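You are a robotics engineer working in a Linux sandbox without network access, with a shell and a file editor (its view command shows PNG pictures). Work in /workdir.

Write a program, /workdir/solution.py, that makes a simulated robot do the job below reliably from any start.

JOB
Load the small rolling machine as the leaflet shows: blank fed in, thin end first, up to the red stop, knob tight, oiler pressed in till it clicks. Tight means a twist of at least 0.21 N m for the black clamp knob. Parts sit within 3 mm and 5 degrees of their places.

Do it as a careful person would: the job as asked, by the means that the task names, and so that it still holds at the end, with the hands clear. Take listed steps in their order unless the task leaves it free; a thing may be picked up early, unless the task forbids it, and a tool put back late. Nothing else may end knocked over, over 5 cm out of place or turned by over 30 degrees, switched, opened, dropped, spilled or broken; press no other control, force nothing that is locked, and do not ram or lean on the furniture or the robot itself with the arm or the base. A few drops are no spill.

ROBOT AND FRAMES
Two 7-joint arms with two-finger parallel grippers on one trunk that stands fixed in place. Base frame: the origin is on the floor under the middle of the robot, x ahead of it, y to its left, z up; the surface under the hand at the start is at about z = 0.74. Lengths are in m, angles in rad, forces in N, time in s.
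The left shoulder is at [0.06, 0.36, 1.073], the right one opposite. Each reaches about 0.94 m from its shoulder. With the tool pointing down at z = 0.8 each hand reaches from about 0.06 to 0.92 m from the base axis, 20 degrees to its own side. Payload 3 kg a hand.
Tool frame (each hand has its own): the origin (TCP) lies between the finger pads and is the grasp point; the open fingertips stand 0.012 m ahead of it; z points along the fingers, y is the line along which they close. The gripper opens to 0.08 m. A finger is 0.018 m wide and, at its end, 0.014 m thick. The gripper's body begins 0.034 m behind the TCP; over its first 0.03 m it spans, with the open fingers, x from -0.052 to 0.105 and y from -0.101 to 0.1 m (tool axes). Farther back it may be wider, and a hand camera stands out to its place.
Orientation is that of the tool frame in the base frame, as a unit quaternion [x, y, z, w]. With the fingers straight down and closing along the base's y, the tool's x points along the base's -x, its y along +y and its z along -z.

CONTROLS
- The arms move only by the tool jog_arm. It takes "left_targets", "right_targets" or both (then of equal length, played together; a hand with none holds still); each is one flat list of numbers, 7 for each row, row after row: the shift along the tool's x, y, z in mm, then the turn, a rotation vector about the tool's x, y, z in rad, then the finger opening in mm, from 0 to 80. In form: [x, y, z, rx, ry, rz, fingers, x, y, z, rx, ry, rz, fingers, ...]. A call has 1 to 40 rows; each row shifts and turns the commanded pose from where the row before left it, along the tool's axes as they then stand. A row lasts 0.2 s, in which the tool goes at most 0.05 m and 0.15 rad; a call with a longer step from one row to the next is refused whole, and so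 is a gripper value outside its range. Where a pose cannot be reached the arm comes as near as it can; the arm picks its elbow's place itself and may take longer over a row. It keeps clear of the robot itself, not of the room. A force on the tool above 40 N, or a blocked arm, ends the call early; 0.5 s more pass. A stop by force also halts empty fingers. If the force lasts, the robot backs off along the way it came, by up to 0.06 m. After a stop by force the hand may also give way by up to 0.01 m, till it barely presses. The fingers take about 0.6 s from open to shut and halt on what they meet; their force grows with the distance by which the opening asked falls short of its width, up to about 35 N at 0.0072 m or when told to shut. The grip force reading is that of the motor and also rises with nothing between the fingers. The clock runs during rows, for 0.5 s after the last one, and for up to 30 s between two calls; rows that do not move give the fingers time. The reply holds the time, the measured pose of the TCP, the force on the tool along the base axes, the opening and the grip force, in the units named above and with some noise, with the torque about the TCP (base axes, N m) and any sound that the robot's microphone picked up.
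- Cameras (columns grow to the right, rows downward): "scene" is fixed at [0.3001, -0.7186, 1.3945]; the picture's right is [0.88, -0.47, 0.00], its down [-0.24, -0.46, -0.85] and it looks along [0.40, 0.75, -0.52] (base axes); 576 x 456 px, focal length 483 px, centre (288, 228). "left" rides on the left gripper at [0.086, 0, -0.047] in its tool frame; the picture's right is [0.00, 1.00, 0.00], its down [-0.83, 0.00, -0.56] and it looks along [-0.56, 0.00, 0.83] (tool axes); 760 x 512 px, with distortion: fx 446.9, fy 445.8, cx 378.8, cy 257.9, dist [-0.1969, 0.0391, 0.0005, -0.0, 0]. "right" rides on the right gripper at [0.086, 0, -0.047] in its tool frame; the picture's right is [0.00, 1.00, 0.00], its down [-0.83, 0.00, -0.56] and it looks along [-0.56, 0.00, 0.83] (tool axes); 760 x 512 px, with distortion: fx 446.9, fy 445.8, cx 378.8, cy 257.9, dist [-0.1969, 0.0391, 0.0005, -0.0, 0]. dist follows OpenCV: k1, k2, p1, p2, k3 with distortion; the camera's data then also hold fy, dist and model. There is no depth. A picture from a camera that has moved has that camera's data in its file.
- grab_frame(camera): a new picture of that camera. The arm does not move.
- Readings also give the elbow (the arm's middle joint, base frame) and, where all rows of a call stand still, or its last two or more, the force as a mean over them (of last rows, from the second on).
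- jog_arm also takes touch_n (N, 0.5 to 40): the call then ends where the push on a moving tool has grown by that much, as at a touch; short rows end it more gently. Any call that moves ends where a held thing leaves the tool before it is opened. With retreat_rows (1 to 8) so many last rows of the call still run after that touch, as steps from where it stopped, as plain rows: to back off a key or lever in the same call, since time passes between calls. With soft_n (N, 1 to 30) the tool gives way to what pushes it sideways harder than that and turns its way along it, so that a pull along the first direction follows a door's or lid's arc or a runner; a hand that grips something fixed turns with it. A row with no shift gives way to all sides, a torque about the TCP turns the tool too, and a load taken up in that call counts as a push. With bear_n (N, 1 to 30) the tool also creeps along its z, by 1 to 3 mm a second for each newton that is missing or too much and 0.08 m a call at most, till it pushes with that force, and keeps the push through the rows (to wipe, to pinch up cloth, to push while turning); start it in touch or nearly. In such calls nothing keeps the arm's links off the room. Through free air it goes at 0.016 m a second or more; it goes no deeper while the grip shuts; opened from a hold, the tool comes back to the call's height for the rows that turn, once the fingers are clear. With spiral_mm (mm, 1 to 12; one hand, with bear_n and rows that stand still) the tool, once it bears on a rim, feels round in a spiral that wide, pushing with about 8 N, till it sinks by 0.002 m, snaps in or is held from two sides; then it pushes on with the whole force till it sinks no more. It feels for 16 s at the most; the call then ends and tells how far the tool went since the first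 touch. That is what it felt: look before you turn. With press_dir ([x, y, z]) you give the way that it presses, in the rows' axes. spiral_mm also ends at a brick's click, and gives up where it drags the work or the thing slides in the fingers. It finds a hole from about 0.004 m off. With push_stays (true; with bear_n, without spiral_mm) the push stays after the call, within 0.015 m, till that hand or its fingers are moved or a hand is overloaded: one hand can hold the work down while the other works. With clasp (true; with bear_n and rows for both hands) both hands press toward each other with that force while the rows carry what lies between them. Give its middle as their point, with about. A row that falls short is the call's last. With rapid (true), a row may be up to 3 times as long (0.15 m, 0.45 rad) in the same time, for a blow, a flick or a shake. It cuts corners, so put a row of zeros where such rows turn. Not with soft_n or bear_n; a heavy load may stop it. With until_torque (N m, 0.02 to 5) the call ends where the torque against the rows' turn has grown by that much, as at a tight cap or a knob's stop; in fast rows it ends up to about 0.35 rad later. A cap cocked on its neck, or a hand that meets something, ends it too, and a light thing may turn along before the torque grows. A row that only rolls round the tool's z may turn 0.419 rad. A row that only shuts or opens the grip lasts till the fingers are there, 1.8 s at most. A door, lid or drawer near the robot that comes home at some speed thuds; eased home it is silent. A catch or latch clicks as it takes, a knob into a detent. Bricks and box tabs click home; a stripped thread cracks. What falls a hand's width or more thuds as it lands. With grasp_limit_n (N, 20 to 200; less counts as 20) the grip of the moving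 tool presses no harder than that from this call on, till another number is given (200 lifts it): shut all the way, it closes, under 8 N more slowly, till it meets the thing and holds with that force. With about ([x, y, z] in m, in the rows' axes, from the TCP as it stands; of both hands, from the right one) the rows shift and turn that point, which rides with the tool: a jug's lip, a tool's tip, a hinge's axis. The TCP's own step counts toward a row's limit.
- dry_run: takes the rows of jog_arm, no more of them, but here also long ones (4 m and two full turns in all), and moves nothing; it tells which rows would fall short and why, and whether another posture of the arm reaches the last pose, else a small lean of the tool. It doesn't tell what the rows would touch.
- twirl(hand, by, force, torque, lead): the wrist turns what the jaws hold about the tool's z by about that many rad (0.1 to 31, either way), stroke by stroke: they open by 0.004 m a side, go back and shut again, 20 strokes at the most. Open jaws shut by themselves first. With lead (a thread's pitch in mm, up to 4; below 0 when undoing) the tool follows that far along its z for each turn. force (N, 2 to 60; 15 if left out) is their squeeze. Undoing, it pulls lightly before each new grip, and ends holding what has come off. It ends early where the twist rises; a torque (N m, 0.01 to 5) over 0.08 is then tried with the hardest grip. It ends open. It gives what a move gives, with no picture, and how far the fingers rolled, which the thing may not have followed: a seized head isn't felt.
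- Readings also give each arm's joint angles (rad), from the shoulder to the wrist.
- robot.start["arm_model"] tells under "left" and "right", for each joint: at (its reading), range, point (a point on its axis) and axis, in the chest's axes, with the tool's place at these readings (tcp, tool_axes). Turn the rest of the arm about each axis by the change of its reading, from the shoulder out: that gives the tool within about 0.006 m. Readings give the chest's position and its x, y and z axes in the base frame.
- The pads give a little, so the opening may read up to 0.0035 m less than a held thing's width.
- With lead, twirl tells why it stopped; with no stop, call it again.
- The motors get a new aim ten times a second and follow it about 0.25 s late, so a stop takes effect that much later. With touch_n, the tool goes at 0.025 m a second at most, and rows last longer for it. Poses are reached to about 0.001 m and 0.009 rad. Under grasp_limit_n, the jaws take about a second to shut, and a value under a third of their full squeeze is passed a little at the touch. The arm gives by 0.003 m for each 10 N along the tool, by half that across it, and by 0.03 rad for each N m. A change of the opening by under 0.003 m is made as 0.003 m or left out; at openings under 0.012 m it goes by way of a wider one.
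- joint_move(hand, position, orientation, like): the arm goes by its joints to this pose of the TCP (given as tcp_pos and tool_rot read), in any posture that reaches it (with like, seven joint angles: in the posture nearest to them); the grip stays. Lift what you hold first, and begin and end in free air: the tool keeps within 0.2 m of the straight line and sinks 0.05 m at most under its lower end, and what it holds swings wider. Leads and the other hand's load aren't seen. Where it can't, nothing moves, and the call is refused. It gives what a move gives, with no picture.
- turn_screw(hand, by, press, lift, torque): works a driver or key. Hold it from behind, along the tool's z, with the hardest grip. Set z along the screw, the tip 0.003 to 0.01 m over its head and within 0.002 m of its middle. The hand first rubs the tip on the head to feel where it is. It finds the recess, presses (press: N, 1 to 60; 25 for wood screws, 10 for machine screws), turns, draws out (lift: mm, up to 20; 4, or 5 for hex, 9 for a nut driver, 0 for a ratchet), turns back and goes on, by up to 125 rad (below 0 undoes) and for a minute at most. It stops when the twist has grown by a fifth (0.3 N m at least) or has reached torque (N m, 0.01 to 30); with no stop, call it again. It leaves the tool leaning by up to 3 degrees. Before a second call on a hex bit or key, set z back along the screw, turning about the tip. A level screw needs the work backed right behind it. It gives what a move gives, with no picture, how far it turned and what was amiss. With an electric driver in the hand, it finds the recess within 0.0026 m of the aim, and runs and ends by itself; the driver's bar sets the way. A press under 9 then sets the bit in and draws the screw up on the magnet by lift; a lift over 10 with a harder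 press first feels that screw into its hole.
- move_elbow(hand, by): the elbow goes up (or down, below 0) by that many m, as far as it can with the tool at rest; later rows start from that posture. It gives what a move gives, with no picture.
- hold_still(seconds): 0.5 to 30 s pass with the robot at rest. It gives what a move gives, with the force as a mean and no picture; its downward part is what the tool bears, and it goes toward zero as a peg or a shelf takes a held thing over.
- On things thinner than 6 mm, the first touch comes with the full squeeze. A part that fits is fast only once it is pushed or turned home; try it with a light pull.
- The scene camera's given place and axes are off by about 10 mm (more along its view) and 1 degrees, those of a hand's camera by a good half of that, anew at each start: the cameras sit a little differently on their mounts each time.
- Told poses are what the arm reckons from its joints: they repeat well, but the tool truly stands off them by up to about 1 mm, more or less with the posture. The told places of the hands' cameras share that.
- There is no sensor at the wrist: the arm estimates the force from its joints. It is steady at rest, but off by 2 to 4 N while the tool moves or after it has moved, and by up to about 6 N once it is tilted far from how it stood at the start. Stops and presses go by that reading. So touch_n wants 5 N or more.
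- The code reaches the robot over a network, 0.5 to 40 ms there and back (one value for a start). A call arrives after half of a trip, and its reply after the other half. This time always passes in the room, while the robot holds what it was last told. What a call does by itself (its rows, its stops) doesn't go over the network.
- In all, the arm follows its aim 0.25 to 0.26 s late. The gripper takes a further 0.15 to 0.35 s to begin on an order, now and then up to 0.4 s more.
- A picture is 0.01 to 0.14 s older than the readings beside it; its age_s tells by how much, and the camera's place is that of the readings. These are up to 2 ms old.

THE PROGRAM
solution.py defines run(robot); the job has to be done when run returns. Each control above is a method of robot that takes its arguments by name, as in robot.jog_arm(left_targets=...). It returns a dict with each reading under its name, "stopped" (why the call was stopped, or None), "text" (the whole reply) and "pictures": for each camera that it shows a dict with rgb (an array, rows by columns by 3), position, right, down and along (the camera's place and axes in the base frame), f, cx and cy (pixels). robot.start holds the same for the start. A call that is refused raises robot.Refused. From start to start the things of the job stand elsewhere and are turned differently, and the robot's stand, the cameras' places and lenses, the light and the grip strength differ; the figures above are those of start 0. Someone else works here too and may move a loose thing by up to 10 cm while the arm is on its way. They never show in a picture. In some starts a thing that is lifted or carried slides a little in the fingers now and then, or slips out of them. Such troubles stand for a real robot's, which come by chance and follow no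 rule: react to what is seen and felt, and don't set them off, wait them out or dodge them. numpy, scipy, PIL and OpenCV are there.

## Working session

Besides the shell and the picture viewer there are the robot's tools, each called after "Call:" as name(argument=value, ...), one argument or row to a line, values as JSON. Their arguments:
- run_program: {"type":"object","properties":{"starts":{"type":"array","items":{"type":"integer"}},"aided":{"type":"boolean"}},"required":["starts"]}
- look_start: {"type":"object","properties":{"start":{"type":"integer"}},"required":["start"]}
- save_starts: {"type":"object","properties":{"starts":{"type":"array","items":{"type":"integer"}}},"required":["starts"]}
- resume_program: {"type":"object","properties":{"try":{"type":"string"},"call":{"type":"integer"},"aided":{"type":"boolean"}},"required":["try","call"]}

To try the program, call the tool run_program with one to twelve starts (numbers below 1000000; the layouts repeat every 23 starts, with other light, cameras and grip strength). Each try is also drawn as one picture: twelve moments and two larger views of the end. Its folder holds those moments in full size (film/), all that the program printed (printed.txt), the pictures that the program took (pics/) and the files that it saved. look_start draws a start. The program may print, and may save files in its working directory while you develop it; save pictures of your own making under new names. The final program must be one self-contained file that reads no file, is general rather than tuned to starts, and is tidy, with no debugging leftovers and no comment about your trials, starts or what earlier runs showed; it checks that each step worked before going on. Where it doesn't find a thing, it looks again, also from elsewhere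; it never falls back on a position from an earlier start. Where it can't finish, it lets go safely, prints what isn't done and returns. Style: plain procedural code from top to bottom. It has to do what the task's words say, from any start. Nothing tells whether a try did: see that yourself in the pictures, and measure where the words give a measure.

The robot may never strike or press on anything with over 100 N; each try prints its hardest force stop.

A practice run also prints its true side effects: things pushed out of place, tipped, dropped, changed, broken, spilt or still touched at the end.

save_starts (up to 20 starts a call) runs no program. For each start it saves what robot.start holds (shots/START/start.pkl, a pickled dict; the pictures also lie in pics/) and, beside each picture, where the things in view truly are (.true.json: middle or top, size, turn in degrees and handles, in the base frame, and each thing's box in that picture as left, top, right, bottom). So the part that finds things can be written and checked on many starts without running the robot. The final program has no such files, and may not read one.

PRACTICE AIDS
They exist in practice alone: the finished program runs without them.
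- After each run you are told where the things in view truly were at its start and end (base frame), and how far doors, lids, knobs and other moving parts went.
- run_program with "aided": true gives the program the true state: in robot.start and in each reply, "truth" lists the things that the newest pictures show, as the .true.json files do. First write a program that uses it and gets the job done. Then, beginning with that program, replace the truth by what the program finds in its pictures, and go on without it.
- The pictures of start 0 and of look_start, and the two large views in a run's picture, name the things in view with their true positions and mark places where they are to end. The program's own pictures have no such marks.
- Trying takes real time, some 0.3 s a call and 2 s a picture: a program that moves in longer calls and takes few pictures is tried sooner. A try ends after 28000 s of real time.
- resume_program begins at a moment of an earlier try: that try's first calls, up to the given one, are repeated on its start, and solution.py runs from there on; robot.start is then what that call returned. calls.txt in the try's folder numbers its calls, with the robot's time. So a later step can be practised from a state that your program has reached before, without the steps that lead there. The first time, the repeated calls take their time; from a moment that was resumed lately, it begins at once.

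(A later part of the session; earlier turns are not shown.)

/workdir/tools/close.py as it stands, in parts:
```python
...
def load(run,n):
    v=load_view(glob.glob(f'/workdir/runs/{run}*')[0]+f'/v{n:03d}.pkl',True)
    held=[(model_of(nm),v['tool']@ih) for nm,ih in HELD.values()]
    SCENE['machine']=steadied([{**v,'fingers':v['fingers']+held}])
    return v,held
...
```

```bash
cd /workdir && cat src/70_plan.py; cat src/90_job.py
```

```text
# ---------------------------------------------------------------- choosing a grasp

MOST_LEAN = 66.0
SPREADS = (8, 14, 24)                 # by how much the jaws may be opened beyond a part's width


def grasp_set(part_kind, pinches):
    """Grasps as tool poses in the part's frame, from (point, line of closing, width, cost, how far back the TCP may lie)."""
    poses, widths, costs = [], [], []
    for point, closing, span, cost, depths in pinches:
        for pitch in range(0, 360, 10):
            for flip in (0, 180):
                for depth in depths:
                    pose = upright(frame(point), EY, closing) @ turn(EY, pitch) @ turn(EZ, flip) @ shift(0, 0, -depth)
                    hand = np.vstack([HAND_SKIN[HAND_SKIN[:, 2] > -110], finger_points(span + 5)])
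                    if depth_in(MODELS[part_kind], carry(pose, hand[::2])).max() < -1.5:
                        poses.append(pose), widths.append(span), costs.append(cost + 0.1 * depth)
    return {"poses": np.array(poses), "widths": np.array(widths), "costs": np.array(costs)}


def heading(degrees):
    return turn(EZ, degrees)[:3, 0]


GRASPS = {part_kind: grasp_set(part_kind, pinches) for part_kind, pinches in {
    "rest": [((0, 0, 36), EY, 24, 0.0, (0,)), ((0, 0, 46), EX, 40, 0.1, (0, 6)), ((0, 0, 30), EX, 40, 0.6, (0,)),
             ((12, 0, 51), EY, 24, 1.0, (0, 4, 7))],
    "stop": [((0, 0, 100.5), heading(yaw), 26, 0.0, (0,)) for yaw in range(0, 90, 15)],
    "bush": [((0, 0, -6), EY, 34, 0.0, (0, 4)), ((0, 0, 17), EY, 26, 0.5, (0, 6)), ((0, 0, 7), EZ, 38, 1.0, (0, 4, 8))],
    "blank": [((0, 0, z), EY, 14, abs(z + 6) / 16, (0, 3, 6)) for z in (-42, -15, 20, 32, 48)],
    "pusher": [((0, 0, 56), EX, 50, 0.0, (0, 5)), ((12, 0, 56), EY, 36, 0.3, (0, 5)), ((0, 0, 36), EX, 50, 1.0, (0,))],
    "knob": [((0, 0, 17), heading(yaw), 33, 0.0, (0, 3, 6)) for yaw in (0, 15, 30, 45)],
    "oiler": [((0, 0, 30), EY, 24, 0.0, (0, 3, 6, 8)), ((0, 0, 23), EZ, 46, 1.0, (2, 6))],
    "guard": [((0, 0, 119), heading(yaw), 24, 0.0, (0,)) for yaw in range(0, 180, 15)],
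}.items()}


def twins(part_kind, pose):
    """All poses in which the part looks just as it does in this one."""
    if SECTORS[part_kind] == 36 and abs(pose[2, 2]) < 0.9:
        across = unit(np.cross(EZ, pose[:3, 2]))
        pose = frame(pose[:3, 3], np.c_[across, np.cross(pose[:3, 2], across), pose[:3, 2]])
    return np.array([pose @ turn(EZ, 360 * k / SECTORS[part_kind]) for k in range(SECTORS[part_kind])])


def ease(hand, tools):
    """The cost of each tool pose by its lean and by the arm's limits, there and lifted from there."""
    lean = np.degrees(np.arccos((-tools[:, 2, 2]).clip(-1, 1)))
    lifted = tools.copy()
    lifted[:, 2, 3] = np.maximum(tools[:, 2, 3] + 60, SCENE["bench"] + 230)
    cost = np.maximum(strain(hand, tools), strain(hand, lifted)) + (lean / 35) ** 2 + 6 * tools[:, 2, 1] ** 2
    return np.where(lean < MOST_LEAN, cost, np.inf)


def room_for(hand, tools, widths, obstacles):
    """The cost of each tool pose by how near it comes to things, and the opening that keeps it clearest."""
    body = gap_of(obstacles, body_points(hand, tools), 0.7)
    sides = np.sign(finger_points(2)[:, 1:2]) * EY / 2
    gaps = np.array([gap_of(obstacles, carry_all(tools, finger_points(0) + (widths + spread).clip(max=80)[:, None, None] * sides), 0)
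                     for spread in SPREADS])
    with np.errstate(divide="ignore"):
        cost = np.where(body >= 3, 12 / body, np.inf) + 5 / gaps.max(0).clip(max=8)
    return cost, (widths + np.array(SPREADS)[gaps.clip(max=8).argmax(0)]).clip(max=80)


def hand_fits(hand, tool, opening):
    """Whether the hand can stand at this pose with its jaws so far open."""
    points = np.vstack([body_points(hand, tool[None])[0], carry(tool, finger_points(opening))])
    return np.isfinite(strain(hand, tool[None])[0]) and (points[:, 2] > height_at(height_map(surroundings()), points)).all()


def out_of_sight(tools, point, heights):
    """For each tool pose, whether something stands between its camera and this point."""
    eyes = carry_all(tools, CAMERA_IN_TOOL[None, :3, 3])
    sight = eyes + (point - eyes) * np.linspace(0, 0.85, 16)[:, None]
    return (height_at(heights, sight) > sight[..., 2]).any(1)


def options(hand, name, poses, obstacles, sweeps=(), watched=None):
    """For each grasp of a part at any of these poses: its least cost, and the tool pose and the opening that go with it.

    Sweeps are further moves through which the hand has to follow the part; watched is what its camera should see."""
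    grasps = GRASPS[kind(name)]
    tools = poses[:, None] @ grasps["poses"]
    cost = ease(hand, tools.reshape(-1, 4, 4))
    if watched is not None:
        cost += 2 * out_of_sight(tools.reshape(-1, 4, 4), *watched)
    cost = cost.reshape(tools.shape[:2])
    cost[cost > np.sort(cost, 0)[:10][-1]] = np.inf
    opening = np.zeros(cost.shape)
    twin, grasp = np.nonzero(np.isfinite(cost))
    for first in range(0, len(twin), 100):
        some = twin[first:first + 100], grasp[first:first + 100]
        tight, opening[some] = room_for(hand, tools[some], grasps["widths"][some[1]], obstacles)
        for change, beside in sweeps:
            there = change @ tools[some]
            tight = np.maximum(tight, room_for(hand, there, grasps["widths"][some[1]], beside)[0] + 0.3 * ease(hand, there))
        cost[some] += tight
    best = cost.argmin(0), np.arange(cost.shape[1])
    return {"cost": cost[best], "tool": tools[best], "opening": opening[best]}


def best_move(name, starts, ends):
    """The hand and the grasp that serve best at both ends of a move."""
    costs = {hand: starts[hand]["cost"] + ends[hand]["cost"] + GRASPS[kind(name)]["costs"] for hand in starts}
    hand = min(costs, key=lambda h: costs[h].min())
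    k = costs[hand].argmin()
    in_hand = inv(GRASPS[kind(name)]["poses"][k])
    return {"name": name, "hand": hand, "cost": costs[hand][k], "in_hand": in_hand, "width": GRASPS[kind(name)]["widths"][k],
            "start": starts[hand]["tool"][k] @ in_hand, "opening": starts[hand]["opening"][k],
            "end": ends[hand]["tool"][k] @ in_hand, "release": ends[hand]["opening"][k]}


def both_options(name, pose, left_out=(), changes=(), watch=None, any_turn=False):
    others = surroundings(name, *left_out)
    poses = spun(pose, pose[:3, 3], range(0, 360, 10)) if any_turn else twins(kind(name), pose)
    obstacles = obstacle_map(others + [(model_of(name), pose)])
    sweeps = list(zip(changes, [obstacle_map(others)] * len(changes))) if len(changes) else []
    watched = None if watch is None else (watch, height_map(others))
    return {hand: options(hand, name, poses, obstacles, sweeps, watched) for hand in JAWS}


def free_spots(name, count):
    """Places on the bench, well apart, with the most room round them and near to the robot."""
    heights = height_map(surroundings(name))
    taken = (height_at(heights, PLAN) > SCENE["bench"] + 1) | ~SCENE["top"]
    for other in set(PARTS) - {name}:
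        taken |= np.linalg.norm(PLAN - middle_of(other)[:2], axis=-1) < 15
    taken |= (np.abs(PLAN - carry(SCENE["machine"], (0, -200, 0))[:2]) < (60, 200)).all(-1)    # the lane of the feed
    room = ndimage.distance_transform_edt(~taken) * CELL
    needed = {"blank": 16, "guard": 55}.get(name, 35)
    away = np.min([np.linalg.norm(PLAN - SHOULDER[hand][:2], axis=-1) for hand in JAWS], 0)
    score = np.where(room > needed, room.clip(max=100) - 0.15 * (away - 620).clip(0) - 0.06 * np.abs(PLAN[..., 1]), -np.inf)
    spots = []
    while len(spots) < count and np.isfinite(score.max()):
        spots.append(PLAN[np.unravel_index(score.argmax(), score.shape)])
        score[np.linalg.norm(PLAN - spots[-1], axis=-1) < 100] = -np.inf
    return spots


def set_down_poses(name):
    """Poses in which the part could be put down clear of everything, on the bench's top."""
    heights = widened(height_map(surroundings(name)), 12)
    for spot in free_spots(name, 8 if name in ("blank", "guard") else 5):
        for lie in STEADY[kind(name)]:
            for yaw in range(0, 360 // SECTORS[kind(name)] if lie[1] % 180 == 0 else 360, 30):
                pose = shift(*spot, SCENE["bench"]) @ turn(EZ, yaw) @ stance(kind(name), *lie)
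                points = carry(pose, SKINS[kind(name)])
                cells = np.round((points[:, :2] - PLAN[0, 0]) / CELL).astype(int).clip(0, np.array(PLAN.shape[:2]) - 1)
                if height_at(heights, points).max() < SCENE["bench"] + 1 and SCENE["top"][cells[:, 0], cells[:, 1]].all():
                    yield pose


def rough_costs(hand, name, pose):
    """For each grasp, the least cost by the arm alone."""
    poses = twins(kind(name), pose)
    tools = poses[::3 if len(poses) > 6 else 1, None] @ GRASPS[kind(name)]["poses"]
    return ease(hand, tools.reshape(-1, 4, 4)).reshape(tools.shape[:2]).min(0)


def by_way_of_bench(name, starts, ends):
    """The best first move to a place on the bench, from where a second move reaches the goal."""
    def rough(pose):
        costs = {hand: rough_costs(hand, name, pose) for hand in JAWS}
        return sum(min((side[hand]["cost"] + costs[hand]).min() for hand in JAWS) for side in (starts, ends))

    best = {"cost": np.inf}
    for estimate, pose in sorted([(rough(pose), pose) for pose in set_down_poses(name)], key=lambda p: p[0])[:12]:
        if estimate + 2 < best["cost"]:
            between = both_options(name, pose)
            first = best_move(name, starts, between)
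            first["cost"] += best_move(name, between, ends)["cost"]
            best = min(best, first, key=lambda move: move["cost"])
    return best

# ---------------------------------------------------------------- making room

AWKWARD = 11.0                        # the cost from which it is worth moving another part out of the way


def least(name, choices):
    return min((choice["cost"] + GRASPS[kind(name)]["costs"]).min() for choice in choices.values())


def covered(name, pose, margin, left_out):
    """Whether another loose part stands over this one at that pose, or within the margin of doing so."""
    heights = height_map([(model_of(n), PARTS[n]) for n in loose_parts() if n != name and n not in left_out])
    points = carry(pose, SKINS[kind(name)])
    return (height_at(widened(heights, margin), points) > points[:, 2].clip(SCENE["bench"]) + 12).any()


def taking_cost(name, left_out=()):
    return np.inf if covered(name, PARTS[name], 0, left_out) else least(name, both_options(name, PARTS[name], left_out))


def fitting_cost(name, left_out=()):
    if covered(name, drop_off(name), 30 if name == "blank" else 12, left_out):
        return np.inf
    return least(name, end_options(name, left_out))


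def neighbours(name, pose, within):
    """The other loose parts that come so near to this one at that pose, the nearest first."""
    points = carry(pose, SKINS[kind(name)][::7])[:, None, :2]
    gaps = {other: np.linalg.norm(points - carry(PARTS[other], SKINS[kind(other)][::7])[:, :2], axis=-1).min()
            for other in loose_parts() if other != name}
    return sorted([other for other in gaps if gaps[other] < within], key=gaps.get)


def hindrance(name, pose, cost_of):
    """The loose part without which it would be clearly easier to handle this one at that pose, if there is one."""
    cost = cost_of(name)
    near = neighbours(name, pose, 150) if cost > AWKWARD else []
    for left_out in [[other] for other in near] + [near] * (len(near) > 1):
        if cost_of(name, left_out) < cost - 3:
            return left_out[0]
    return None


def hemmed_in_by(name):
    """A later part that would be hard to take once this one is fitted, if there is one."""
    for other in neighbours(name, place_of(name), 110):
        now = taking_cost(other, loose_parts())
        lying, PARTS[name] = PARTS[name], place_of(name)
        DONE.append(name)
        then = taking_cost(other, loose_parts())
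        PARTS[DONE.pop()] = lying
        if then > max(AWKWARD, now + 3):
            return other
    return None


def next_move(name):
    """The next move toward getting this part fitted, and whether it ends in the part's place rather than on the bench."""
    other = hindrance(name, drop_off(name), fitting_cost) or hemmed_in_by(name)
    mover = other or name
    for _ in range(2):
        mover = hindrance(mover, PARTS[mover], taking_cost) or mover
    starts = both_options(mover, PARTS[mover])
    ends = end_options(mover, loose_parts() if other or mover != name else ())
    direct = best_move(mover, starts, ends) if mover == name and not other else {"cost": np.inf}
    detour = by_way_of_bench(mover, starts, ends) if direct["cost"] > 9 else {"cost": np.inf}
    log("   plan", name, "via", other, mover, direct.get("hand"), "direct %.1f detour %.1f" % (direct["cost"], detour["cost"]))
    if np.isinf(min(direct["cost"], detour["cost"])):
        raise Trouble(f"the {mover} cannot be taken and moved")
    return (direct, True) if direct["cost"] < detour["cost"] + 3 else (detour, False)


def choose_rest():
    """The two rests are alike: the one that is easier to take goes in first."""
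    rests = ["front rest", "rear rest"]
    if not any(started(name) for name in rests) and taking_cost(rests[1]) < taking_cost(rests[0]):
        PARTS.update(zip(rests, [PARTS[name] for name in reversed(rests)]))


# ---------------------------------------------------------------- the job

def work_on(name):
    """One attempt to get a part fitted, from wherever it is."""
    for _ in range(6):
        find_missing()
        if name == "front rest" and "rear rest" not in DONE:
            choose_rest()
        if started(name):
            mark_("finish " + name)
            return FINISH[name]() if name in FINISH else None
        plan, direct = next_move(name)
        pick(plan)
        put_in(plan) if direct else set_down(plan)
    raise Trouble(f"the {name} has not got to its place")


def free_hands():
    """After a trouble: puts down what is still held, and lifts both hands clear."""
    for hand in JAWS:
        if hand in HELD:
            if feel(hand, hover(hand, tool_pose(hand)), 14, 4):
                let_go(hand, width(hand) + 12)
            else:
                put_back(hand)
        elif miss(tool_pose(hand), hover(hand, tool_pose(hand)))[0] > 31 or JAWS[hand] < width(hand) - 4:
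            if JAWS[hand] < width(hand) - 4:
                set_jaws(hand, width(hand) + 12)
            rise(hand)


def get_bearings(views):
    """Looks the bench over, and finds the machine, the leaflet and the parts."""
    for hand in JAWS:
        find_mount(hand, views)
    SCENE["machine"] = spot_machine(views, SCENE["bench"])[1]
    views = survey()
    SCENE["machine"] = calibrate(spot_machine(views, SCENE["bench"])[1], views, [])
    SCENE["bench"] = SCENE["machine"][2, 3]
    SCENE["leaflet"], SCENE["top"] = find_leaflet(views), find_top(views)
    log(p6(SCENE["machine"]), [p6(m) for m in MOUNT.values()])
    for name in SEARCH_ORDER:
        find(name, views)


def inspect():
    """Looks the loaded machine over; a part that is not in its place counts as not done."""
    views = views_round(carry(SCENE["machine"], (0, -200, 60))) + views_round(carry(SCENE["machine"], (0, 0, 80)))
    for name in PLACES:
        fit = best_fit(kind(name), [PARTS[name]], views, surroundings(name))
        PARTS[name] = fit["pose"]
        log("   inspect", name, "%.2f" % fit["merit"], np.round(apart(name, fit["pose"], place_of(name)), 1))
        if fit["merit"] < 0.2 or not in_place(name):
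            DONE.remove(name)
            lose(name)


def load_machine():
    """Works through the leaflet, trying each step again after a trouble."""
    failures = dict.fromkeys(PLACES, 0)
    while len(DONE) < len(PLACES) and max(failures.values()) < 8:
        name = next(n for n in PLACES if n not in DONE)
        try:
            mark_(name)
            free_hands()
            work_on(name)
            DONE.append(name)
            if len(DONE) == len(PLACES):
                inspect()
                failures[name] += 2
        except Trouble as trouble:
            log("TROUBLE", trouble)
            print(f"{name}: {trouble}")
            failures[name] += 1


def run(robot):
    get_bearings(connect(robot))
    load_machine()
    free_hands()
    for hand in JAWS:
        park(hand)
    left = [name for name in PLACES if name not in DONE]
    print(f"Not done: {', '.join(left)}." if left else "The machine is loaded.")
```

```bash
cd /workdir && cat src/80_act.py
```

```text
# ---------------------------------------------------------------- keeping track of the parts

SEEN = 0.3                            # the merit from which a fit counts
FINE = [(3, 5), (3, 0), (2, 0), (2, 0)]
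SEARCH_ORDER = ("pusher", "stop", "front rest", "rear rest", "guard", "blank", "bush", "oiler", "knob")


def place_of(name):
    return SCENE["machine"] @ PLACES[name]


def is_round(name):
    return SECTORS[kind(name)] == 36


def apart(name, pose, other):
    """How far two poses of a part differ, in mm and in degrees, leaving out turns that change nothing."""
    distance = np.linalg.norm(middle_of(name, pose) - middle_of(name, other))
    if is_round(name):
        return distance, angle_between(pose[:3, 2], other[:3, 2])
    return distance, min(miss(twin, other)[1] for twin in twins(kind(name), pose))


def nearest_twin(name, pose, to, any_turn=False):
    """The pose among those that look like this one that is turned least from another."""
    if is_round(name) or any_turn:
        return frame(pose[:3, 3], upright(to, EZ, pose[:3, 2])[:3, :3])
    return min(twins(kind(name), pose), key=lambda twin: miss(twin, to)[1])


def steadied(views):
    """The machine as these views have it, which were taken near one another and share the arm's small error."""
    return refine(MACHINE, SCENE["machine"], views, surroundings()[1:], [1, 1, 1, 6e-4, 6e-4, 1.5e-3], FINE,
                  pivot=views[-1]["tool"][:3, 3])


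def lose(name):
    LAST_SEEN[name] = middle_of(name, PARTS.pop(name))


def find(name, views, near=None):
    """Looks for a part in these views, and notes where it is."""
    fits = search(kind(name), views, surroundings(), near)
    if near is not None:
        fits.append(best_fit(kind(name), [place_of(name)], views, surroundings()))
    for fit in sorted(fits, key=lambda f: -f["evidence"]):
        log("   find", name, "%.2f %.0f" % (fit["merit"], fit["evidence"]), p6(fit["pose"]))
        if fit["merit"] > SEEN and fit["evidence"] > 50:
            PARTS[name] = fit["pose"]
            return True
    return False


def views_round(point):
    """Pictures of one spot from several sides, taken by the nearer hand."""
    hand = min(JAWS, key=lambda h: np.linalg.norm(point - SHOULDER[h]))
    sides = [(0, 78, 330), (55, 58, 330), (0, 45, 330), (-55, 58, 330)]
    views = [view for side in sides for view in look_at(hand, point, *side)]
    for view in views:
        view["off"] = inv(camera(view)) @ SCENE["machine"] @ inv(steadied([view])) @ camera(view)
    return views


def shows(view, name):
    """Whether a view takes in enough of a part, where it is thought to be, to tell if it is there."""
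    return len(seen_edges(model_of(name), PARTS[name], view, surroundings(name))[0]) >= 50


def review(views, names):
    """Fits these parts anew where the views show enough of them; one that has gone counts as missing."""
    for name in names:
        others = surroundings(name)
        shown = sum(len(seen_edges(model_of(name), PARTS[name], view, others)[0]) for view in views)
        if shown > 0.8 * sum(len(seen_edges(model_of(name), PARTS[name], {**view, "fingers": []}, [])[0]) for view in views) \
                and any(project(view, carry(PARTS[name], model_of(name)["corners"]))[1].all() for view in views):
            fit = best_fit(kind(name), [PARTS[name]], views, others)
            log("   review", name, "%.2f" % fit["merit"], np.round(apart(name, fit["pose"], PARTS[name]), 1))
            if fit["merit"] < 0.15:
                lose(name)


def find_missing():
    """Looks for each part that is not where it was thought to be: first nearby, then all over the bench."""
    for name in [n for n in SEARCH_ORDER if n not in PARTS]:
        if name in LAST_SEEN:
            views = views_round(np.array([*LAST_SEEN[name][:2], SCENE["bench"] + 20]))
            review(views, loose_parts())
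            if find(name, views, LAST_SEEN[name]):
                continue
        views = survey()
        review(views, loose_parts())
        if not find(name, views):
            raise Trouble(f"the {name} is not to be seen")
    if len(PARTS) < len(PLACES):
        find_missing()


# ---------------------------------------------------------------- picking up

def feel(hand, target, force, stride=2.0):
    """Goes slowly to a pose, and stops where it meets something."""
    return follow(hand, line(AIM[hand], target, stride), touch_n=force)


def lower(hand, target):
    """Goes down among things, to a pose on the way to which nothing should be met."""
    if feel(hand, target, 10, 5) and miss(tool_pose(hand), target)[0] > 3.5:
        raise Trouble(f"the {hand} hand met something on its way down")


def lift_needed(hand, tool, obstacles, margin):
    """By how much a tool pose must be raised to keep all that goes with it above these obstacles."""
    points = np.vstack([body_points(hand, tool[None])[0], carry(tool, load_points(hand))])
    return max((height_at(obstacles, points) + margin - points[:, 2]).max(), 0.0)


def hover(hand, tool):
    """The pose above this one from which the hand travels."""
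    lowest = carry(tool, load_points(hand))[:, 2].min()
    return raised(tool, max(SCENE["bench"] + TRAVEL_Z - lowest, 30))


def rise(hand):
    """Lifts the hand straight up to the height at which it travels."""
    start = AIM[hand]
    move(hand, line(start, raised(start, 14), 7) + line(raised(start, 14), hover(hand, start), 30), still=1)


def look_again(name, views):
    """Fits a part anew to close views, the last of which has to bear it out."""
    fit = best_fit(kind(name), [PARTS[name]], views, surroundings(name))
    fit = judge(kind(name), fit["pose"], views[-1:], surroundings(name))
    log("   again", name, "%.2f" % fit["merit"], p6(fit["pose"]), np.round(apart(name, fit["pose"], PARTS[name]), 2))
    if fit["merit"] < SEEN:
        lose(name)
        raise Trouble(f"the {name} is no longer where it was")
    PARTS[name] = fit["pose"]


def pick(plan):
    """Takes the part as planned, after a close look at it, and lifts it."""
    name, hand = plan["name"], plan["hand"]
    tool = plan["start"] @ inv(plan["in_hand"])
    JAWS[hand] = max(plan["opening"], 64)
    travel(hand, hover(hand, tool))
    views = [snap(hand)]
    if not shows(views[0], name):
        views = look_at(hand, middle_of(name), 0, 70, 280) or views
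        travel(hand, hover(hand, tool))
    look_again(name, views)
    review(views, [n for n in loose_parts() if n != name and np.linalg.norm(middle_of(n) - tool[:3, 3]) < 220])
    if len(PARTS) < len(PLACES):
        raise Trouble("a part has been moved")
    low = max(lift_needed(hand, tool, obstacle_map(surroundings())[..., -2], 12), 40)
    if low < tool_pose(hand)[2, 3] - tool[2, 3] - 20:
        move(hand, line(AIM[hand], raised(tool, low), 14), still=1)
        views.append(snap(hand))
        if shows(views[-1], name):
            look_again(name, views)
    if max(apart(name, PARTS[name], plan["start"])) > 5:
        raise Trouble(f"the {name} lies otherwise than it seemed")
    pose = nearest_twin(name, PARTS[name], plan["start"])
    tool = pose @ inv(plan["in_hand"])
    set_jaws(hand, plan["opening"])
    move(hand, line(AIM[hand], raised(tool, lift_needed(hand, tool, obstacle_map(surroundings())[..., 3], 4)), 14))
    stopped = feel(hand, tool, 9, 4.5)
    log("   down", stopped, p6(inv(tool) @ tool_pose(hand)), reading(hand, "force"))
    if stopped and miss(tool_pose(hand), tool)[0] > 3.5:
        lose(name)
        raise Trouble(f"the fingers met something on their way to the {name}")
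    tool = tool_pose(hand)
    set_jaws(hand, 0)
    log("   grip", width(hand), plan["width"], reading(hand, "grip_force"), reading(hand, "force"))
    lose(name)
    if not -4.5 < width(hand) - plan["width"] < 3.5:
        set_jaws(hand, plan["opening"])
        raise Trouble(f"the fingers did not close on the {name} as they should")
    slide = inv(tool) @ pose @ inv(plan["in_hand"])   # the pads line the part up, except in their own plane
    HELD[hand] = name, frame(slide[:3, 3] * (1, 0, 1), rot(rotvec(slide) * EY)) @ plan["in_hand"]
    rise(hand)


# ---------------------------------------------------------------- putting down

def held_pose(hand):
    return tool_pose(hand) @ HELD[hand][1]


def tool_for(hand, pose):
    """The tool pose that brings the held part to this pose."""
    return pose @ inv(HELD[hand][1])


def look_at_load(hand):
    """Fits the held part's pose in the hand to a new picture; gives that view, in which the part hides things."""
    name, in_hand = HELD[hand]
    view = snap(hand)
    tool, model, others = view["tool"], model_of(name), surroundings()
    twist = 0.02 if name in ("stop", "guard", "knob") else 0.004

    def fit_from(slide_x, slide_z, pitch, play):
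        guess = tool @ shift(slide_x, 0, slide_z) @ turn(EY, pitch) @ in_hand
        spread = [play, 0.5, play, 0.003, 0.0015 * play ** 3, twist]
        pose = refine(model, guess, [view], others, spread, [(4, 14)] * (play > 1) + FINE, tool[:3, :3], tool[:3, 3])
        return judge(kind(name), pose, [view], others)

    firm = fit_from(0, 0, 0, 1)
    slid = max((fit_from(-0.85 * far, 0.5 * far, pitch, 3) for far in (-3, 0, 3) for pitch in (-5, 0, 5)), key=lambda f: f["evidence"])
    log("   in hand", name, "%.2f %.2f" % (firm["merit"], slid["merit"]), p6(inv(tool) @ firm["pose"] @ inv(in_hand)), p6(inv(tool) @ slid["pose"] @ inv(in_hand)))
    if max(firm["merit"], slid["merit"]) < 0.45:
        slid = max([slid] + [fit_from(x, z, pitch, 3) for x in (-6, 0, 6) for z in (-4, 3, 10) for pitch in (-30, -15, 0, 15, 30)],
                   key=lambda f: f["evidence"])
        log("   slid", name, "%.2f" % slid["merit"], p6(inv(tool) @ slid["pose"] @ inv(in_hand)))
    fit = slid if slid["merit"] > firm["merit"] + 0.08 else firm
    if fit["merit"] > 0.2:
        HELD[hand] = name, inv(tool) @ fit["pose"]
    return {**view, "fingers": view["fingers"] + [({**model, "slack": -1.0}, held_pose(hand))]}


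def bring(plan, way, depth):
    """Brings the held part before the plan's end, which it is to enter by depth along way; gives that end as last seen."""
    hand, name = plan["hand"], plan["name"]
    in_machine, before = inv(SCENE["machine"]) @ plan["end"], frame(-way * (depth + 4))
    travel(hand, hover(hand, tool_for(hand, before @ plan["end"])))
    views = []
    for _ in range(5):
        views.append(look_at_load(hand))
        machine = steadied(views[:2])
        log("   machine", carry(machine @ inv(SCENE["machine"]), plan["end"][:3, 3]) - plan["end"][:3, 3], p6(inv(SCENE["machine"]) @ machine)[3:])
        goal = nearest_twin(name, machine @ in_machine, held_pose(hand), name == "knob")
        off = miss(held_pose(hand), before @ goal)
        log("   off", np.round(off, 2))
        if off[0] < 3 and off[1] < 1.5:
            return goal
        if not hand_fits(hand, tool_for(hand, goal), plan["release"]):
            break
        ready = tool_for(hand, before @ goal)
        above = raised(ready, max(tool_pose(hand)[2, 3] - ready[2, 3], 8))
        move(hand, line(AIM[hand], above))
        lower(hand, raised(ready, 6))
        move(hand, [ready], still=1)
    raise Trouble(f"the {name} has slid too far in the fingers")


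def pecks(step_u, step_v, step_turn, count):
    """Small shifts across a way, and turns about it, the smallest first."""
    grid = np.mgrid[-4:5, -4:5, -3:4].reshape(3, -1).T
    grid = grid[((grid == 0) | (np.array([step_u, step_v, step_turn]) > 0)).all(1)]
    return grid[np.argsort(np.linalg.norm(grid * (1, 1.01, 1.1), axis=1), kind="stable")][:count] * (step_u, step_v, step_turn)


def short_of(hand, goal, way):
    return (goal[:3, 3] - held_pose(hand)[:3, 3]) @ way


def find_opening(hand, goal, way, depth, sure, tries, pivot=(0, 0, 0)):
    """Touches the held part to its opening, a little off each time, till it goes in by sure; gives the goal as found."""
    across = SCENE["machine"][:3, 0]
    centre = frame(carry(goal, pivot))
    for number, (u, v, angle) in enumerate(tries):
        aim = frame(u * across + v * np.cross(across, way)) @ centre @ turn(way, angle) @ inv(centre) @ goal
        clear = frame(-way * (depth + 2.5 - short_of(hand, aim, way) + (AIM[hand] - tool_pose(hand))[:3, 3] @ way)) @ AIM[hand]
        if number % 5 == 4:
            move(hand, line(AIM[hand], clear), still=1)
            look_at_load(hand)
        move(hand, [clear] + line(clear, tool_for(hand, frame(-way * (depth + 2.5)) @ aim)))
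        stopped = feel(hand, tool_for(hand, frame(-way * (depth - sure - 2)) @ aim), 6, 2.2)
        log("   peck", np.round((u, v, angle), 2), bool(stopped), "in %.1f" % (depth - short_of(hand, aim, way)), p6(held_pose(hand) @ inv(aim) @ frame(aim[:3, 3])) - np.r_[aim[:3, 3], 0, 0, 0], reading(hand, "force"))
        if short_of(hand, aim, way) < depth - sure:
            return aim
    move(hand, line(AIM[hand], tool_for(hand, frame(-way * (depth + 4)) @ goal), 5))
    raise Trouble(f"the {HELD[hand][0]} does not go into its place")


def push_home(hand, goal, way, force):
    """Pushes the held part on till it seats."""
    stopped = feel(hand, tool_for(hand, frame(way * force / 2.5) @ goal), force, 1.5)
    log("   home", bool(stopped), "short %.1f" % short_of(hand, goal, way), reading(hand, "force"))
    look_at_load(hand)
    if short_of(hand, goal, way) > 2.3:
        raise Trouble(f"the {HELD[hand][0]} has not seated")


def let_go(hand, opening):
    """Opens the jaws, notes where the part was left, and lifts the hand clear; gives a view of the part."""
    follow(hand, line(AIM[hand], tool_pose(hand)))
    name, pose = HELD[hand][0], held_pose(hand)
    del HELD[hand]
    PARTS[name] = pose
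    set_jaws(hand, opening)
    move(hand, line(AIM[hand], raised(AIM[hand], 25), 7), still=1)
    view = snap(hand)
    rise(hand)
    return view


def set_down(plan):
    """Stands or lays the held part on the bench, and sees how it has come to rest."""
    hand, name = plan["hand"], plan["name"]
    goal = bring(plan, -EZ, 4)
    feel(hand, tool_for(hand, raised(goal, -4)), 6, 1.5)
    look_again(name, [let_go(hand, plan["release"])])


def put_back(hand):
    """Puts what the hand holds down on the bench, if the arm can."""
    name = HELD[hand][0]
    look_at_load(hand)
    poses = np.array([twin for pose in set_down_poses(name) for twin in twins(kind(name), pose)])
    tools = poses @ inv(HELD[hand][1])
    cost = ease(hand, tools)
    best = np.argsort(cost)[:150]
    tight, openings = room_for(hand, tools[best], np.full(len(best), width(hand)), obstacle_map(surroundings()))
    k = (cost[best] + tight).argmin()
    if np.isinf(cost[best[k]] + tight[k]):
        raise Trouble(f"there is no place to put the {name} down")
    set_down({"hand": hand, "name": name, "end": poses[best[k]], "release": openings[k]})
```

```bash
cd /workdir && cat src/85_steps.py; cat dev/hook_log.py dev/hook_r.py tools/build.sh tools/lg
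```

```text
# ---------------------------------------------------------------- the steps of the leaflet

# For each kind of part: the way in which it enters its place, how far, and how far short of it the jaws let go.
ENTRY = {"rest": (-EZ, 6, 0), "stop": (-EZ, 12, 0), "bush": (EY, 26, 8), "blank": (-EZ, 14, 0), "pusher": (-EZ, 76, 0),
         "knob": (-EZ, 8, 8), "oiler": (-EZ, 9, 0), "guard": (-EZ, 12, 0)}
FEED = 120.0                          # the blank is laid down so far short of the stop
SIDEWAYS = pecks(1, 1, 0, 37)


def machine_way(way):
    return SCENE["machine"][:3, :3] @ way


def drop_off(name):
    """Where the jaws let go of the part."""
    way, _, short = ENTRY[kind(name)]
    return frame(-machine_way(way * short + EY * FEED * (name == "blank"))) @ place_of(name)


def in_place(name):
    return max(np.array(apart(name, PARTS[name], place_of(name))) / (2.5, 4.5)) < 1 or name == "knob" and started(name)


def started(name):
    """Whether the part is in its place, or on the way into it."""
    own = inv(place_of(name)) @ PARTS[name]
    back = {"bush": (-18, 3), "blank": (-FEED - 25, 5), "knob": (-3, 11), "oiler": (-3, 6)}.get(name)
    if back is None:
        return in_place(name)
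    return np.hypot(*own[:2, 3]) < 3 and back[0] < own[2, 3] < back[1] and angle_between(own[:3, 2], EZ) < 6


def end_options(name, left_out=()):
    way, depth, short = ENTRY[kind(name)]
    end, before = drop_off(name), -machine_way(way) * (depth - short + 4)
    changes = {"bush": [frame(before)], "knob": spun(np.eye(4), end[:3, 3], (-50, 50))}.get(name, ())
    return both_options(name, end, left_out, changes, end[:3, 3] + before, name == "knob")


def watch(name, views, changes=(np.eye(4),)):
    """Fits a part on the machine to close views, trying these changes of its pose; gives the machine as seen there."""
    machine, others = steadied(views), surroundings(name)
    guess = machine @ inv(SCENE["machine"]) @ PARTS[name]
    tilt = 0.3 / model_of(name)["radius"]
    fit = max((judge(kind(name), refine(model_of(name), guess @ change, views, others, [1.5, 1.5, 1.5, tilt, tilt, 10 * tilt], FINE),
                     views, others) for change in changes), key=lambda f: f["evidence"])
    log("   watch", name, "%.2f" % fit["merit"], p6(inv(machine @ PLACES[name]) @ nearest_twin(name, fit["pose"], place_of(name))))
    if fit["merit"] < SEEN:
        lose(name)
        raise Trouble(f"the {name} is not where it was left")
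    PARTS[name] = SCENE["machine"] @ inv(machine) @ fit["pose"]
    return machine


def widest_stroke(hand, tool, centre):
    """The longest clockwise turn, up to 210 degrees, that the hand can make about the stud, as tool poses."""
    tools = spun(tool, centre, np.arange(720, 0, -7.5))
    tight = room_for(hand, tools, np.full(len(tools), 33.0), obstacle_map(surroundings("knob")))[0]
    runs = ndimage.label((strain(hand, tools) < 2.5) & np.isfinite(tight))[0]
    stroke = tools[runs == np.bincount(runs, minlength=2)[1:].argmax() + 1]
    return stroke[max(len(stroke) - 29, 0) // 2:][:29]


def start_thread(plan):
    """Sets the held knob on the stud and turns it, till a light pull shows that the thread has caught."""
    hand = plan["hand"]
    stroke = widest_stroke(hand, tool_for(hand, plan["end"]), plan["end"][:3, 3])[:21]
    if len(stroke) < 5:
        raise Trouble("the hand cannot turn the knob as it holds it")
    for u, v, _ in SIDEWAYS[:5]:
        goal = shift(u, v, 0) @ bring({**plan, "end": stroke[0] @ HELD[hand][1]}, -EZ, 0)
        move(hand, [tool_for(hand, raised(goal, 3))])
        stopped = feel(hand, tool_for(hand, raised(goal, -3)), 6, 1.5)
        log("   on stud", bool(stopped), p6(inv(goal) @ held_pose(hand)), reading(hand, "force"), len(stroke))
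        follow(hand, spun(AIM[hand], goal[:3, 3], -7.5 * np.arange(1, len(stroke))), until_torque=0.5)
        low = tool_pose(hand)
        log("   turned", p6(inv(goal) @ held_pose(hand)), reading(hand, "force"))
        follow(hand, [low, raised(low, 2), raised(low, 4)], still=2)
        log("   pull", p6(inv(goal) @ held_pose(hand)), reading(hand, "force"))
        if tool_pose(hand)[2, 3] - low[2, 3] < 2.3:
            follow(hand, [low])
            return
    raise Trouble("the knob's thread does not catch")


def insert(plan):
    """Carries the held part to its opening and feels it in."""
    hand, name = plan["hand"], plan["name"]
    way, depth, short = ENTRY[kind(name)]
    way, depth = machine_way(way), depth - short
    goal = bring(plan, way, depth)
    if name == "blank":
        feel(hand, tool_for(hand, goal), 6)
    elif name == "bush":
        feel(hand, tool_for(hand, find_opening(hand, goal, way, depth, 13, SIDEWAYS)), 12)
    elif name == "pusher":
        goal = find_opening(hand, goal, way, depth, 8, SIDEWAYS)
        feel(hand, tool_for(hand, raised(goal, 12)), 15, 4)
        push_home(hand, find_opening(hand, goal, way, 6, 3.5, pecks(0, 0, 0.8, 7), (12, 0, 0)), way, 10)
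    elif name == "oiler":
        HEARD.clear()
        feel(hand, tool_for(hand, raised(find_opening(hand, goal, way, depth, 3.5, SIDEWAYS), -11)), 28, 1.5)
    else:
        tries = pecks(1, 1, 0.57, 60) if name == "guard" else SIDEWAYS
        push_home(hand, find_opening(hand, goal, way, depth, 3.5 if depth < 10 else 6, tries), way, 10)
    log("   left at", p6(inv(goal) @ held_pose(hand)), reading(hand, "force"))


def put_in(plan):
    """Leaves the held part in its place, or on the way into it, and sees that it stays there."""
    hand, name = plan["hand"], plan["name"]
    start_thread(plan) if name == "knob" else insert(plan)
    view = let_go(hand, plan["release"])
    watch(name, [view], [shift(0, 0, z) for z in ((0, -4, -8) if name == "oiler" else (0,))])


def fingers_at(name, point, way, reach):
    """The hand and the pose of its shut fingers that touch this point, and can push on along way so far."""
    tools = np.array([frame(point, SCENE["machine"][:3, :3]) @ turn(EY, -lean) @ turn(EZ, yaw) @ DOWN @ shift(0, 0, -7)
                      for lean in range(0, 41, 5) for yaw in (0, 90, 180, 270)])
    tips = FINGER_SKIN[FINGER_SKIN[:, 2] >= 0]
    front = ((carry_all(tools, np.vstack([tips, tips * (1, -1, 1)])) - point) @ way).max(1)
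    tools[:, :3, 3] -= np.outer(front, way)
    obstacles = obstacle_map(surroundings(name))
    costs = {}
    for hand in JAWS:
        along = [frame(way * s) @ tools for s in np.linspace(-6, reach, 8)]
        gaps = np.min([np.minimum(gap_of(obstacles, body_points(hand, t), 0.7), gap_of(obstacles, carry_all(t, finger_points(0)), 0))
                       for t in along], 0)
        costs[hand] = np.max([ease(hand, t) for t in along], 0) + np.where(gaps > 0, 10 / gaps.clip(min=1), np.inf)
    hand = min(costs, key=lambda h: costs[h].min())
    if np.isinf(costs[hand].min()):
        raise Trouble(f"the fingers cannot get at the {name}")
    return hand, tools[costs[hand].argmin()]


def still_to_go(name):
    """How far a part that enters along its own axis stands short of its place."""
    return abs((inv(place_of(name)) @ PARTS[name])[2, 3])


def get_behind(name, rear, way, changes):
    """Sets the shut fingers behind a part, after a look at it; gives the hand and its pose when the part is home."""
    short = still_to_go(name)
    hand, tool = fingers_at(name, carry(place_of(name), (0, 0, rear)) - way * short, way, short)
    home = frame(way * short) @ tool
    JAWS[hand] = 50.0
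    travel(hand, hover(hand, frame(-way * 8) @ tool))
    view = snap(hand)
    if shows(view, name):
        home = watch(name, [view], changes) @ inv(SCENE["machine"]) @ home
    if not started(name):
        raise Trouble(f"the {name} does not lie as it should")
    behind = frame(-way * (still_to_go(name) + 8)) @ home
    set_jaws(hand, 0)
    move(hand, line(AIM[hand], hover(hand, behind)))
    lower(hand, behind)
    return hand, home


def stand_back(hand, name, way, changes):
    """Draws the fingers back from a part that they have pushed, and sees whether it is home."""
    move(hand, line(AIM[hand], frame(-way * 12) @ tool_pose(hand), 4))
    rise(hand)
    JAWS[hand] = 50.0
    follow(hand, [], still=2)
    PARTS[name] = place_of(name)
    views = [snap(hand)]
    watch(name, views if shows(views[0], name) else views_round(middle_of(name)), changes)
    if still_to_go(name) > 1.8:
        raise Trouble(f"the {name} is not yet home")


def push_bush():
    way, changes = machine_way(EY), [shift(0, 0, z) for z in (0, -4, -8)]
    hand, home = get_behind("bush", -12, way, changes)
    stopped = feel(hand, frame(way * 7) @ home, 22)
    log("   bush pushed", stopped, p6(tool_pose(hand))[:3] - home[:3, 3], reading(hand, "force"))
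    stand_back(hand, "bush", way, changes)


def feed_blank():
    way = machine_way(EY)
    changes = [shift(0, 0, z) @ turn(EX, flip) for flip in (0, 180) for z in (0, -4, 4, -8, 8, -14, 14, -20, 20)]
    hand, home = get_behind("blank", -150, way, changes)
    stopped = feel(hand, frame(-way * 5) @ home, 14, 4)
    log("   blank pushed", stopped, p6(tool_pose(hand))[:3] - home[:3, 3], reading(hand, "force"))
    PARTS["blank"] = frame(way * ((tool_pose(hand)[:3, 3] - home[:3, 3]) @ way)) @ place_of("blank")
    if stopped:
        raise Trouble("the blank sticks")
    feel(hand, frame(way * 0.6) @ home, 8, 2.8)
    log("   blank home", p6(tool_pose(hand))[:3] - home[:3, 3], reading(hand, "force"))
    stand_back(hand, "blank", way, changes[:5])


def tighten_knob():
    """Turns the knob stroke by stroke, till it is down on the pusher and no longer follows the fingers."""
    centre, turns = carry(place_of("knob"), (0, 0, 20)), [turn(EZ, yaw) for yaw in (0, 15, 30, 45)]
    strokes = [(hand, widest_stroke(hand, frame(centre) @ DOWN @ turn(EY, lean), centre), abs(lean))
               for hand in JAWS for lean in (0, 10, -10, 20, -20, 30, -30)]
    hand, stroke, _ = max(strokes, key=lambda s: len(s[1]) - s[2] / 3)
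    log("   strokes", hand, len(stroke), _)
    if len(stroke) < 5:
        raise Trouble("no hand can turn the knob")
    JAWS[hand] = 48.0
    travel(hand, hover(hand, stroke[0]))
    stroke = watch("knob", [snap(hand)], turns) @ inv(SCENE["machine"]) @ stroke
    lower(hand, stroke[0])
    watch("knob", [snap(hand)], turns)
    idle = 0
    for _ in range(80):
        before = PARTS["knob"]
        rows = len(stroke) - 1 if still_to_go("knob") > 1.5 else 12 if len(stroke) > 12 and not idle else 4
        set_jaws(hand, 0)
        stopped = follow(hand, stroke[1:rows + 1], until_torque=0.4)
        log("   stroke", rows, bool(stopped), reading(hand, "force"), reading(hand, "torque"), width(hand), reading(hand, "grip_force"))
        set_jaws(hand, 48)
        reached = int(np.argmin([miss(pose, tool_pose(hand))[1] for pose in stroke]))
        move(hand, stroke[reached::-1], still=1)
        watch("knob", [snap(hand)], turns)
        idle = idle + 1 if still_to_go("knob") < 1.2 and apart("knob", PARTS["knob"], before)[1] < 10 else 0
        if idle == 2:
            mark_("tight")
            return rise(hand)
    raise Trouble("the knob does not get tight")


def clicked():
    return any(word in sound for sound in HEARD for word in ("snap", "click"))


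def press_oiler():
    """Presses on the oiler's cap with the shut fingers, unless it has clicked already."""
    if not clicked():
        changes = [shift(0, 0, z) for z in (0, 3)]
        hand, home = get_behind("oiler", 46, -EZ, changes)
        stopped = feel(hand, raised(home, -14), 31, 1.2)
        log("   oiler pressed", stopped, p6(tool_pose(hand))[:3] - home[:3, 3], reading(hand, "force"))
        stand_back(hand, "oiler", -EZ, changes)
    if not clicked():
        raise Trouble("the oiler has not clicked")


FINISH = {"bush": push_bush, "blank": feed_blank, "knob": tighten_knob, "oiler": press_oiler}


import pickle as _pk, time as _tm
np.set_printoptions(suppress=True, precision=2, linewidth=200)
_N = [0]
_make_view = make_view
def make_view(hand, picture, tool, opening):
    v = _make_view(hand, picture, tool, opening)
    v["n"] = _N[0]
    pic = dict(picture); pic["rgb"] = cv2.imencode(".png", np.asarray(picture["rgb"]))[1]
    _pk.dump(dict(hand=hand, picture=pic, tool=tool, opening=opening, MOUNT=MOUNT, SCENE=SCENE, PARTS=PARTS, HELD=HELD, BENCH_TINT=BENCH_TINT, JAWS=JAWS, SHOULDER=SHOULDER, LAST_SEEN=LAST_SEEN, AIM=AIM, DONE=DONE, t=LINK["reply"]["t"]), open("v%03d.pkl" % _N[0], "wb"))
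    log("   [view %d %s]" % (_N[0], hand))
    _N[0] += 1
    return v


def log(*a):
    with open("log.txt", "a") as f:
        print("%6.1f #%d" % (LINK["reply"]["t"], len(_N) - 1), *a, file=f)


def p6(P):
    return np.r_[P[:3, 3], np.degrees(rotvec(P))]


_order = order
def order(control, **k):
    r = _order(control, **k)
    _N.append(0)
    extra = [l for l in r["text"].split("\n") if not l.startswith(("t:", "left_", "right_", "chest", "left joints allow", "right joints allow", "stops so far"))]
    if extra: log("      ~", control, " | ".join(extra).replace("the force on the tool changed by as much as was asked; the commanded pose now lies on the row's line, as far along as the tool got", "TOUCH")[:400], [x for x in r if not x.startswith(("left_", "right_", "chest", "left joints", "right joints", "stopped in")) and x not in ("t", "text", "stopped", "pictures", "truth", "stops so far")])
    return r


_snap = snap
def snap(hand):
    r = LINK["robot"].grab_frame(camera=hand)
    _N.append(0)
    v = make_view(hand, r["pictures"][hand], tool_pose(hand), width(hand))
    if "truth" in r:
        T = r["truth"]
        _pk.dump(T, open("t%03d.pkl" % v["n"], "wb"))
    return v


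def mark_(what):
    _pk.dump(dict(MOUNT=MOUNT, SCENE=SCENE, PARTS=PARTS, HELD=HELD, BENCH_TINT=BENCH_TINT, JAWS=JAWS, SHOULDER=SHOULDER, LAST_SEEN=LAST_SEEN, AIM=AIM, DONE=DONE), open("s%03d.pkl" % (len(_N) - 1), "wb"))
    log("=====", what, "call", len(_N) - 1)


def restore(robot, f, call=0):
    d = _pk.load(open(f, "rb"))
    for k in ("MOUNT", "SCENE", "PARTS", "HELD", "BENCH_TINT", "JAWS", "SHOULDER", "AIM", "LAST_SEEN"):
        if k in d:
            globals()[k].clear(); globals()[k].update(d[k])
    DONE[:] = d.get("DONE", [])
    LINK.update(robot=robot, reply=robot.start)
    if not AIM:
        AIM.update({h: tool_pose(h) for h in JAWS})
    if not SHOULDER:
        SHOULDER.update(left=np.array([60, 360, 1073.]), right=np.array([60, -360, 1073.]))
    for h in HELD: JAWS[h] = 0.0
    _N.extend([0] * call)


def glob_(run, f):
    import glob
    return glob.glob("/workdir/runs/%s_*/%s" % (run, f))[0]


def run(robot):
    run_, call = open("/workdir/dev/resume.txt").read().split()
    restore(robot, glob_(run_, "s%03d.pkl" % int(call)), int(call))
    load_machine()
#!/bin/bash
# usage: build.sh [dev hook files...]  -> solution.py
cd /workdir; cat src/*.py "$@" > solution.py; python -c "import ast;ast.parse(open('solution.py').read())" && wc -l solution.py
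#!/bin/bash
# lg RUN[_startS] [from-pattern] [width]
f=$(ls -d /workdir/runs/$1* | head -1)/log.txt
grep -v "TOUCH \[\]\|\[view" $f | sed 's/  */ /g; s/\[ /[/g; s/ \]/]/g; s/stopped in row [0-9]* ([a-z]* hand): the force on the tool changed by as much as was asked[^[]*/TOUCH /' | awk -v p="$2" 'p==""||index($0,p){f=1} f' | cut -c1-${3:-170}
```

```bash
cd /workdir && cat /tmp/w.py; cat dev/hook_b.py; cat tools/test_plan.py; python - <<'E'
import pickle,glob
d=pickle.load(open(sorted(glob.glob('shots/*/start.pkl'))[0],'rb'))
for h in ('left','right'):
    m=d['arm_model'][h]; print(h,m['at'],m['range'])
E
```

```text
exec(open('/workdir/tools/lib.py').read())
D=pickle.load(open(glob.glob('/workdir/runs/026*')[0]+'/wrist.pkl','rb'))
ims=[]
OFF=np.array(eval(sys.argv[1])) if len(sys.argv)>1 else np.zeros(3)
for pic,T,q in D:
    pic=dict(pic);pic.setdefault('dist',[0]*5);v=make_view('left',pic,T,80);v['off']=shift(*OFF);v['fingers']=[]
    z=2;im=cv2.resize(v['rgb'].clip(0,255).astype(np.uint8)[:,:,::-1],None,fx=z,fy=z,interpolation=cv2.INTER_CUBIC)
    def poly(P,c): cv2.polylines(im,[cv2.convexHull((project(v,P)[0]*z).round().astype(np.int32))],True,c,1,cv2.LINE_AA)
    for s in HAND['solids']: poly(carry(T,s['corners']),(255,0,255))
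    for a in (0,180):
        for s in FINGER['solids']: poly(carry(T@turn(EZ,a)@shift(0,40,0),s['corners']),(0,0,255))
    for j in posture('right',T[None])['joints'][0]: poly(j+np.vstack([WRIST_SKIN,-WRIST_SKIN]),(0,200,0))
    for e,c in ((EX,(0,0,255)),(EY,(0,255,0))):
        a,b=(project(v,carry(T,[(0,0,-110),np.array((0,0,-110))+e*100]))[0]*z).astype(int);cv2.arrowedLine(im,tuple(a),tuple(b),c,1)
    c=(project(v,carry(T,(0,0,-125)))[0]*z).astype(int);c=c.clip((330,350),(820,560))
    ims.append(im[c[1]-350:c[1]+350,c[0]-330:c[0]+330])
mont(ims,'/tmp/o.png',3,0.72)


def run(robot):
    connect(robot)
    hand = "right"
    out = []
    for lean, yaw in ((0, -120), (0, -75), (0, -30), (0, 15), (0, 60), (0, 105), (40, -30), (40, 60), (40, 150)):
        T = shift(500, -350, 1010) @ turn(EY, -lean) @ turn(EZ, yaw) @ DOWN
        follow(hand, list(sweep(hand, AIM[hand], T)[1:]), still=2)
        out.append((robot.grab_frame(camera="scene")["pictures"]["scene"], tool_pose(hand), reading(hand, "joint angles")))
    _pk.dump(out, open("wrist.pkl", "wb"))
exec(open('/workdir/tools/lib.py').read())
for s in map(int,sys.argv[1:]):
    true_scene(s);DONE.clear();o='%2d'%s;t=time.time()
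    if len(PARTS)<9: print(s,'missing',set(PLACES)-set(PARTS))
    miss_=[n for n in PLACES if n not in PARTS]
    for name in PLACES:
        if name not in PARTS: DONE.append(name);PARTS[name]=place_of(name);continue
        try:
            for k in range(6):
                if name=='front rest': choose_rest()
                plan,direct=next_move(name)
                if not direct or plan['cost']>9: o+=' %s:%s%s%.1f'%(name.split()[0][:3],'' if direct else '>'+plan['name'].split()[0][:3],plan['hand'][0],plan['cost'])
                if direct: break
                PARTS[plan['name']]=plan['end']
            else: o+=' LOOP'
            PARTS[name]=drop_off(name)
            if name in('bush','blank'): sh=still_to_go(name);fingers_at(name,carry(place_of(name),(0,0,-12 if name=='bush' else -150))-EY*sh,EY,sh)
            if name=='oiler': fingers_at(name,carry(place_of(name),(0,0,49)),-EZ,3)
            if name=='knob':
                c=carry(place_of("knob"),(0,0,20));h=plan['hand']
                o+=' arc %d/%d'%(len(widest_stroke(h,plan['end']@inv(plan['in_hand']),c)),max(len(widest_stroke(h,frame(c)@DOWN@turn(EY,l),c)) for h in JAWS for l in (0,10,-10,20,-20,30,-30)))
        except Trouble as e: o+=' !!%s: %s'%(name,e)
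        PARTS[name]=place_of(name);DONE.append(name)
    print(o,'%.0fs'%(time.time()-t),flush=True)
left [0.03857, -0.0733, 0.03508, 2.10731, 0.00279, 1.10706, 0.07243] [[-2.86234, 2.86234], [-1.72788, 1.72788], [-2.86234, 2.86234], [0.10472, 3.03687], [-2.86234, 2.86234], [-0.57596, 3.12414], [-3.64774, 2.07694]]
right [0.2227, -0.13858, 0.10402, 2.10242, 0.00838, 1.18229, 0.32446] [[-2.86234, 2.86234], [-1.72788, 1.72788], [-2.86234, 2.86234], [0.10472, 3.03687], [-2.86234, 2.86234], [-0.57596, 3.12414], [-3.64774, 2.07694]]
```

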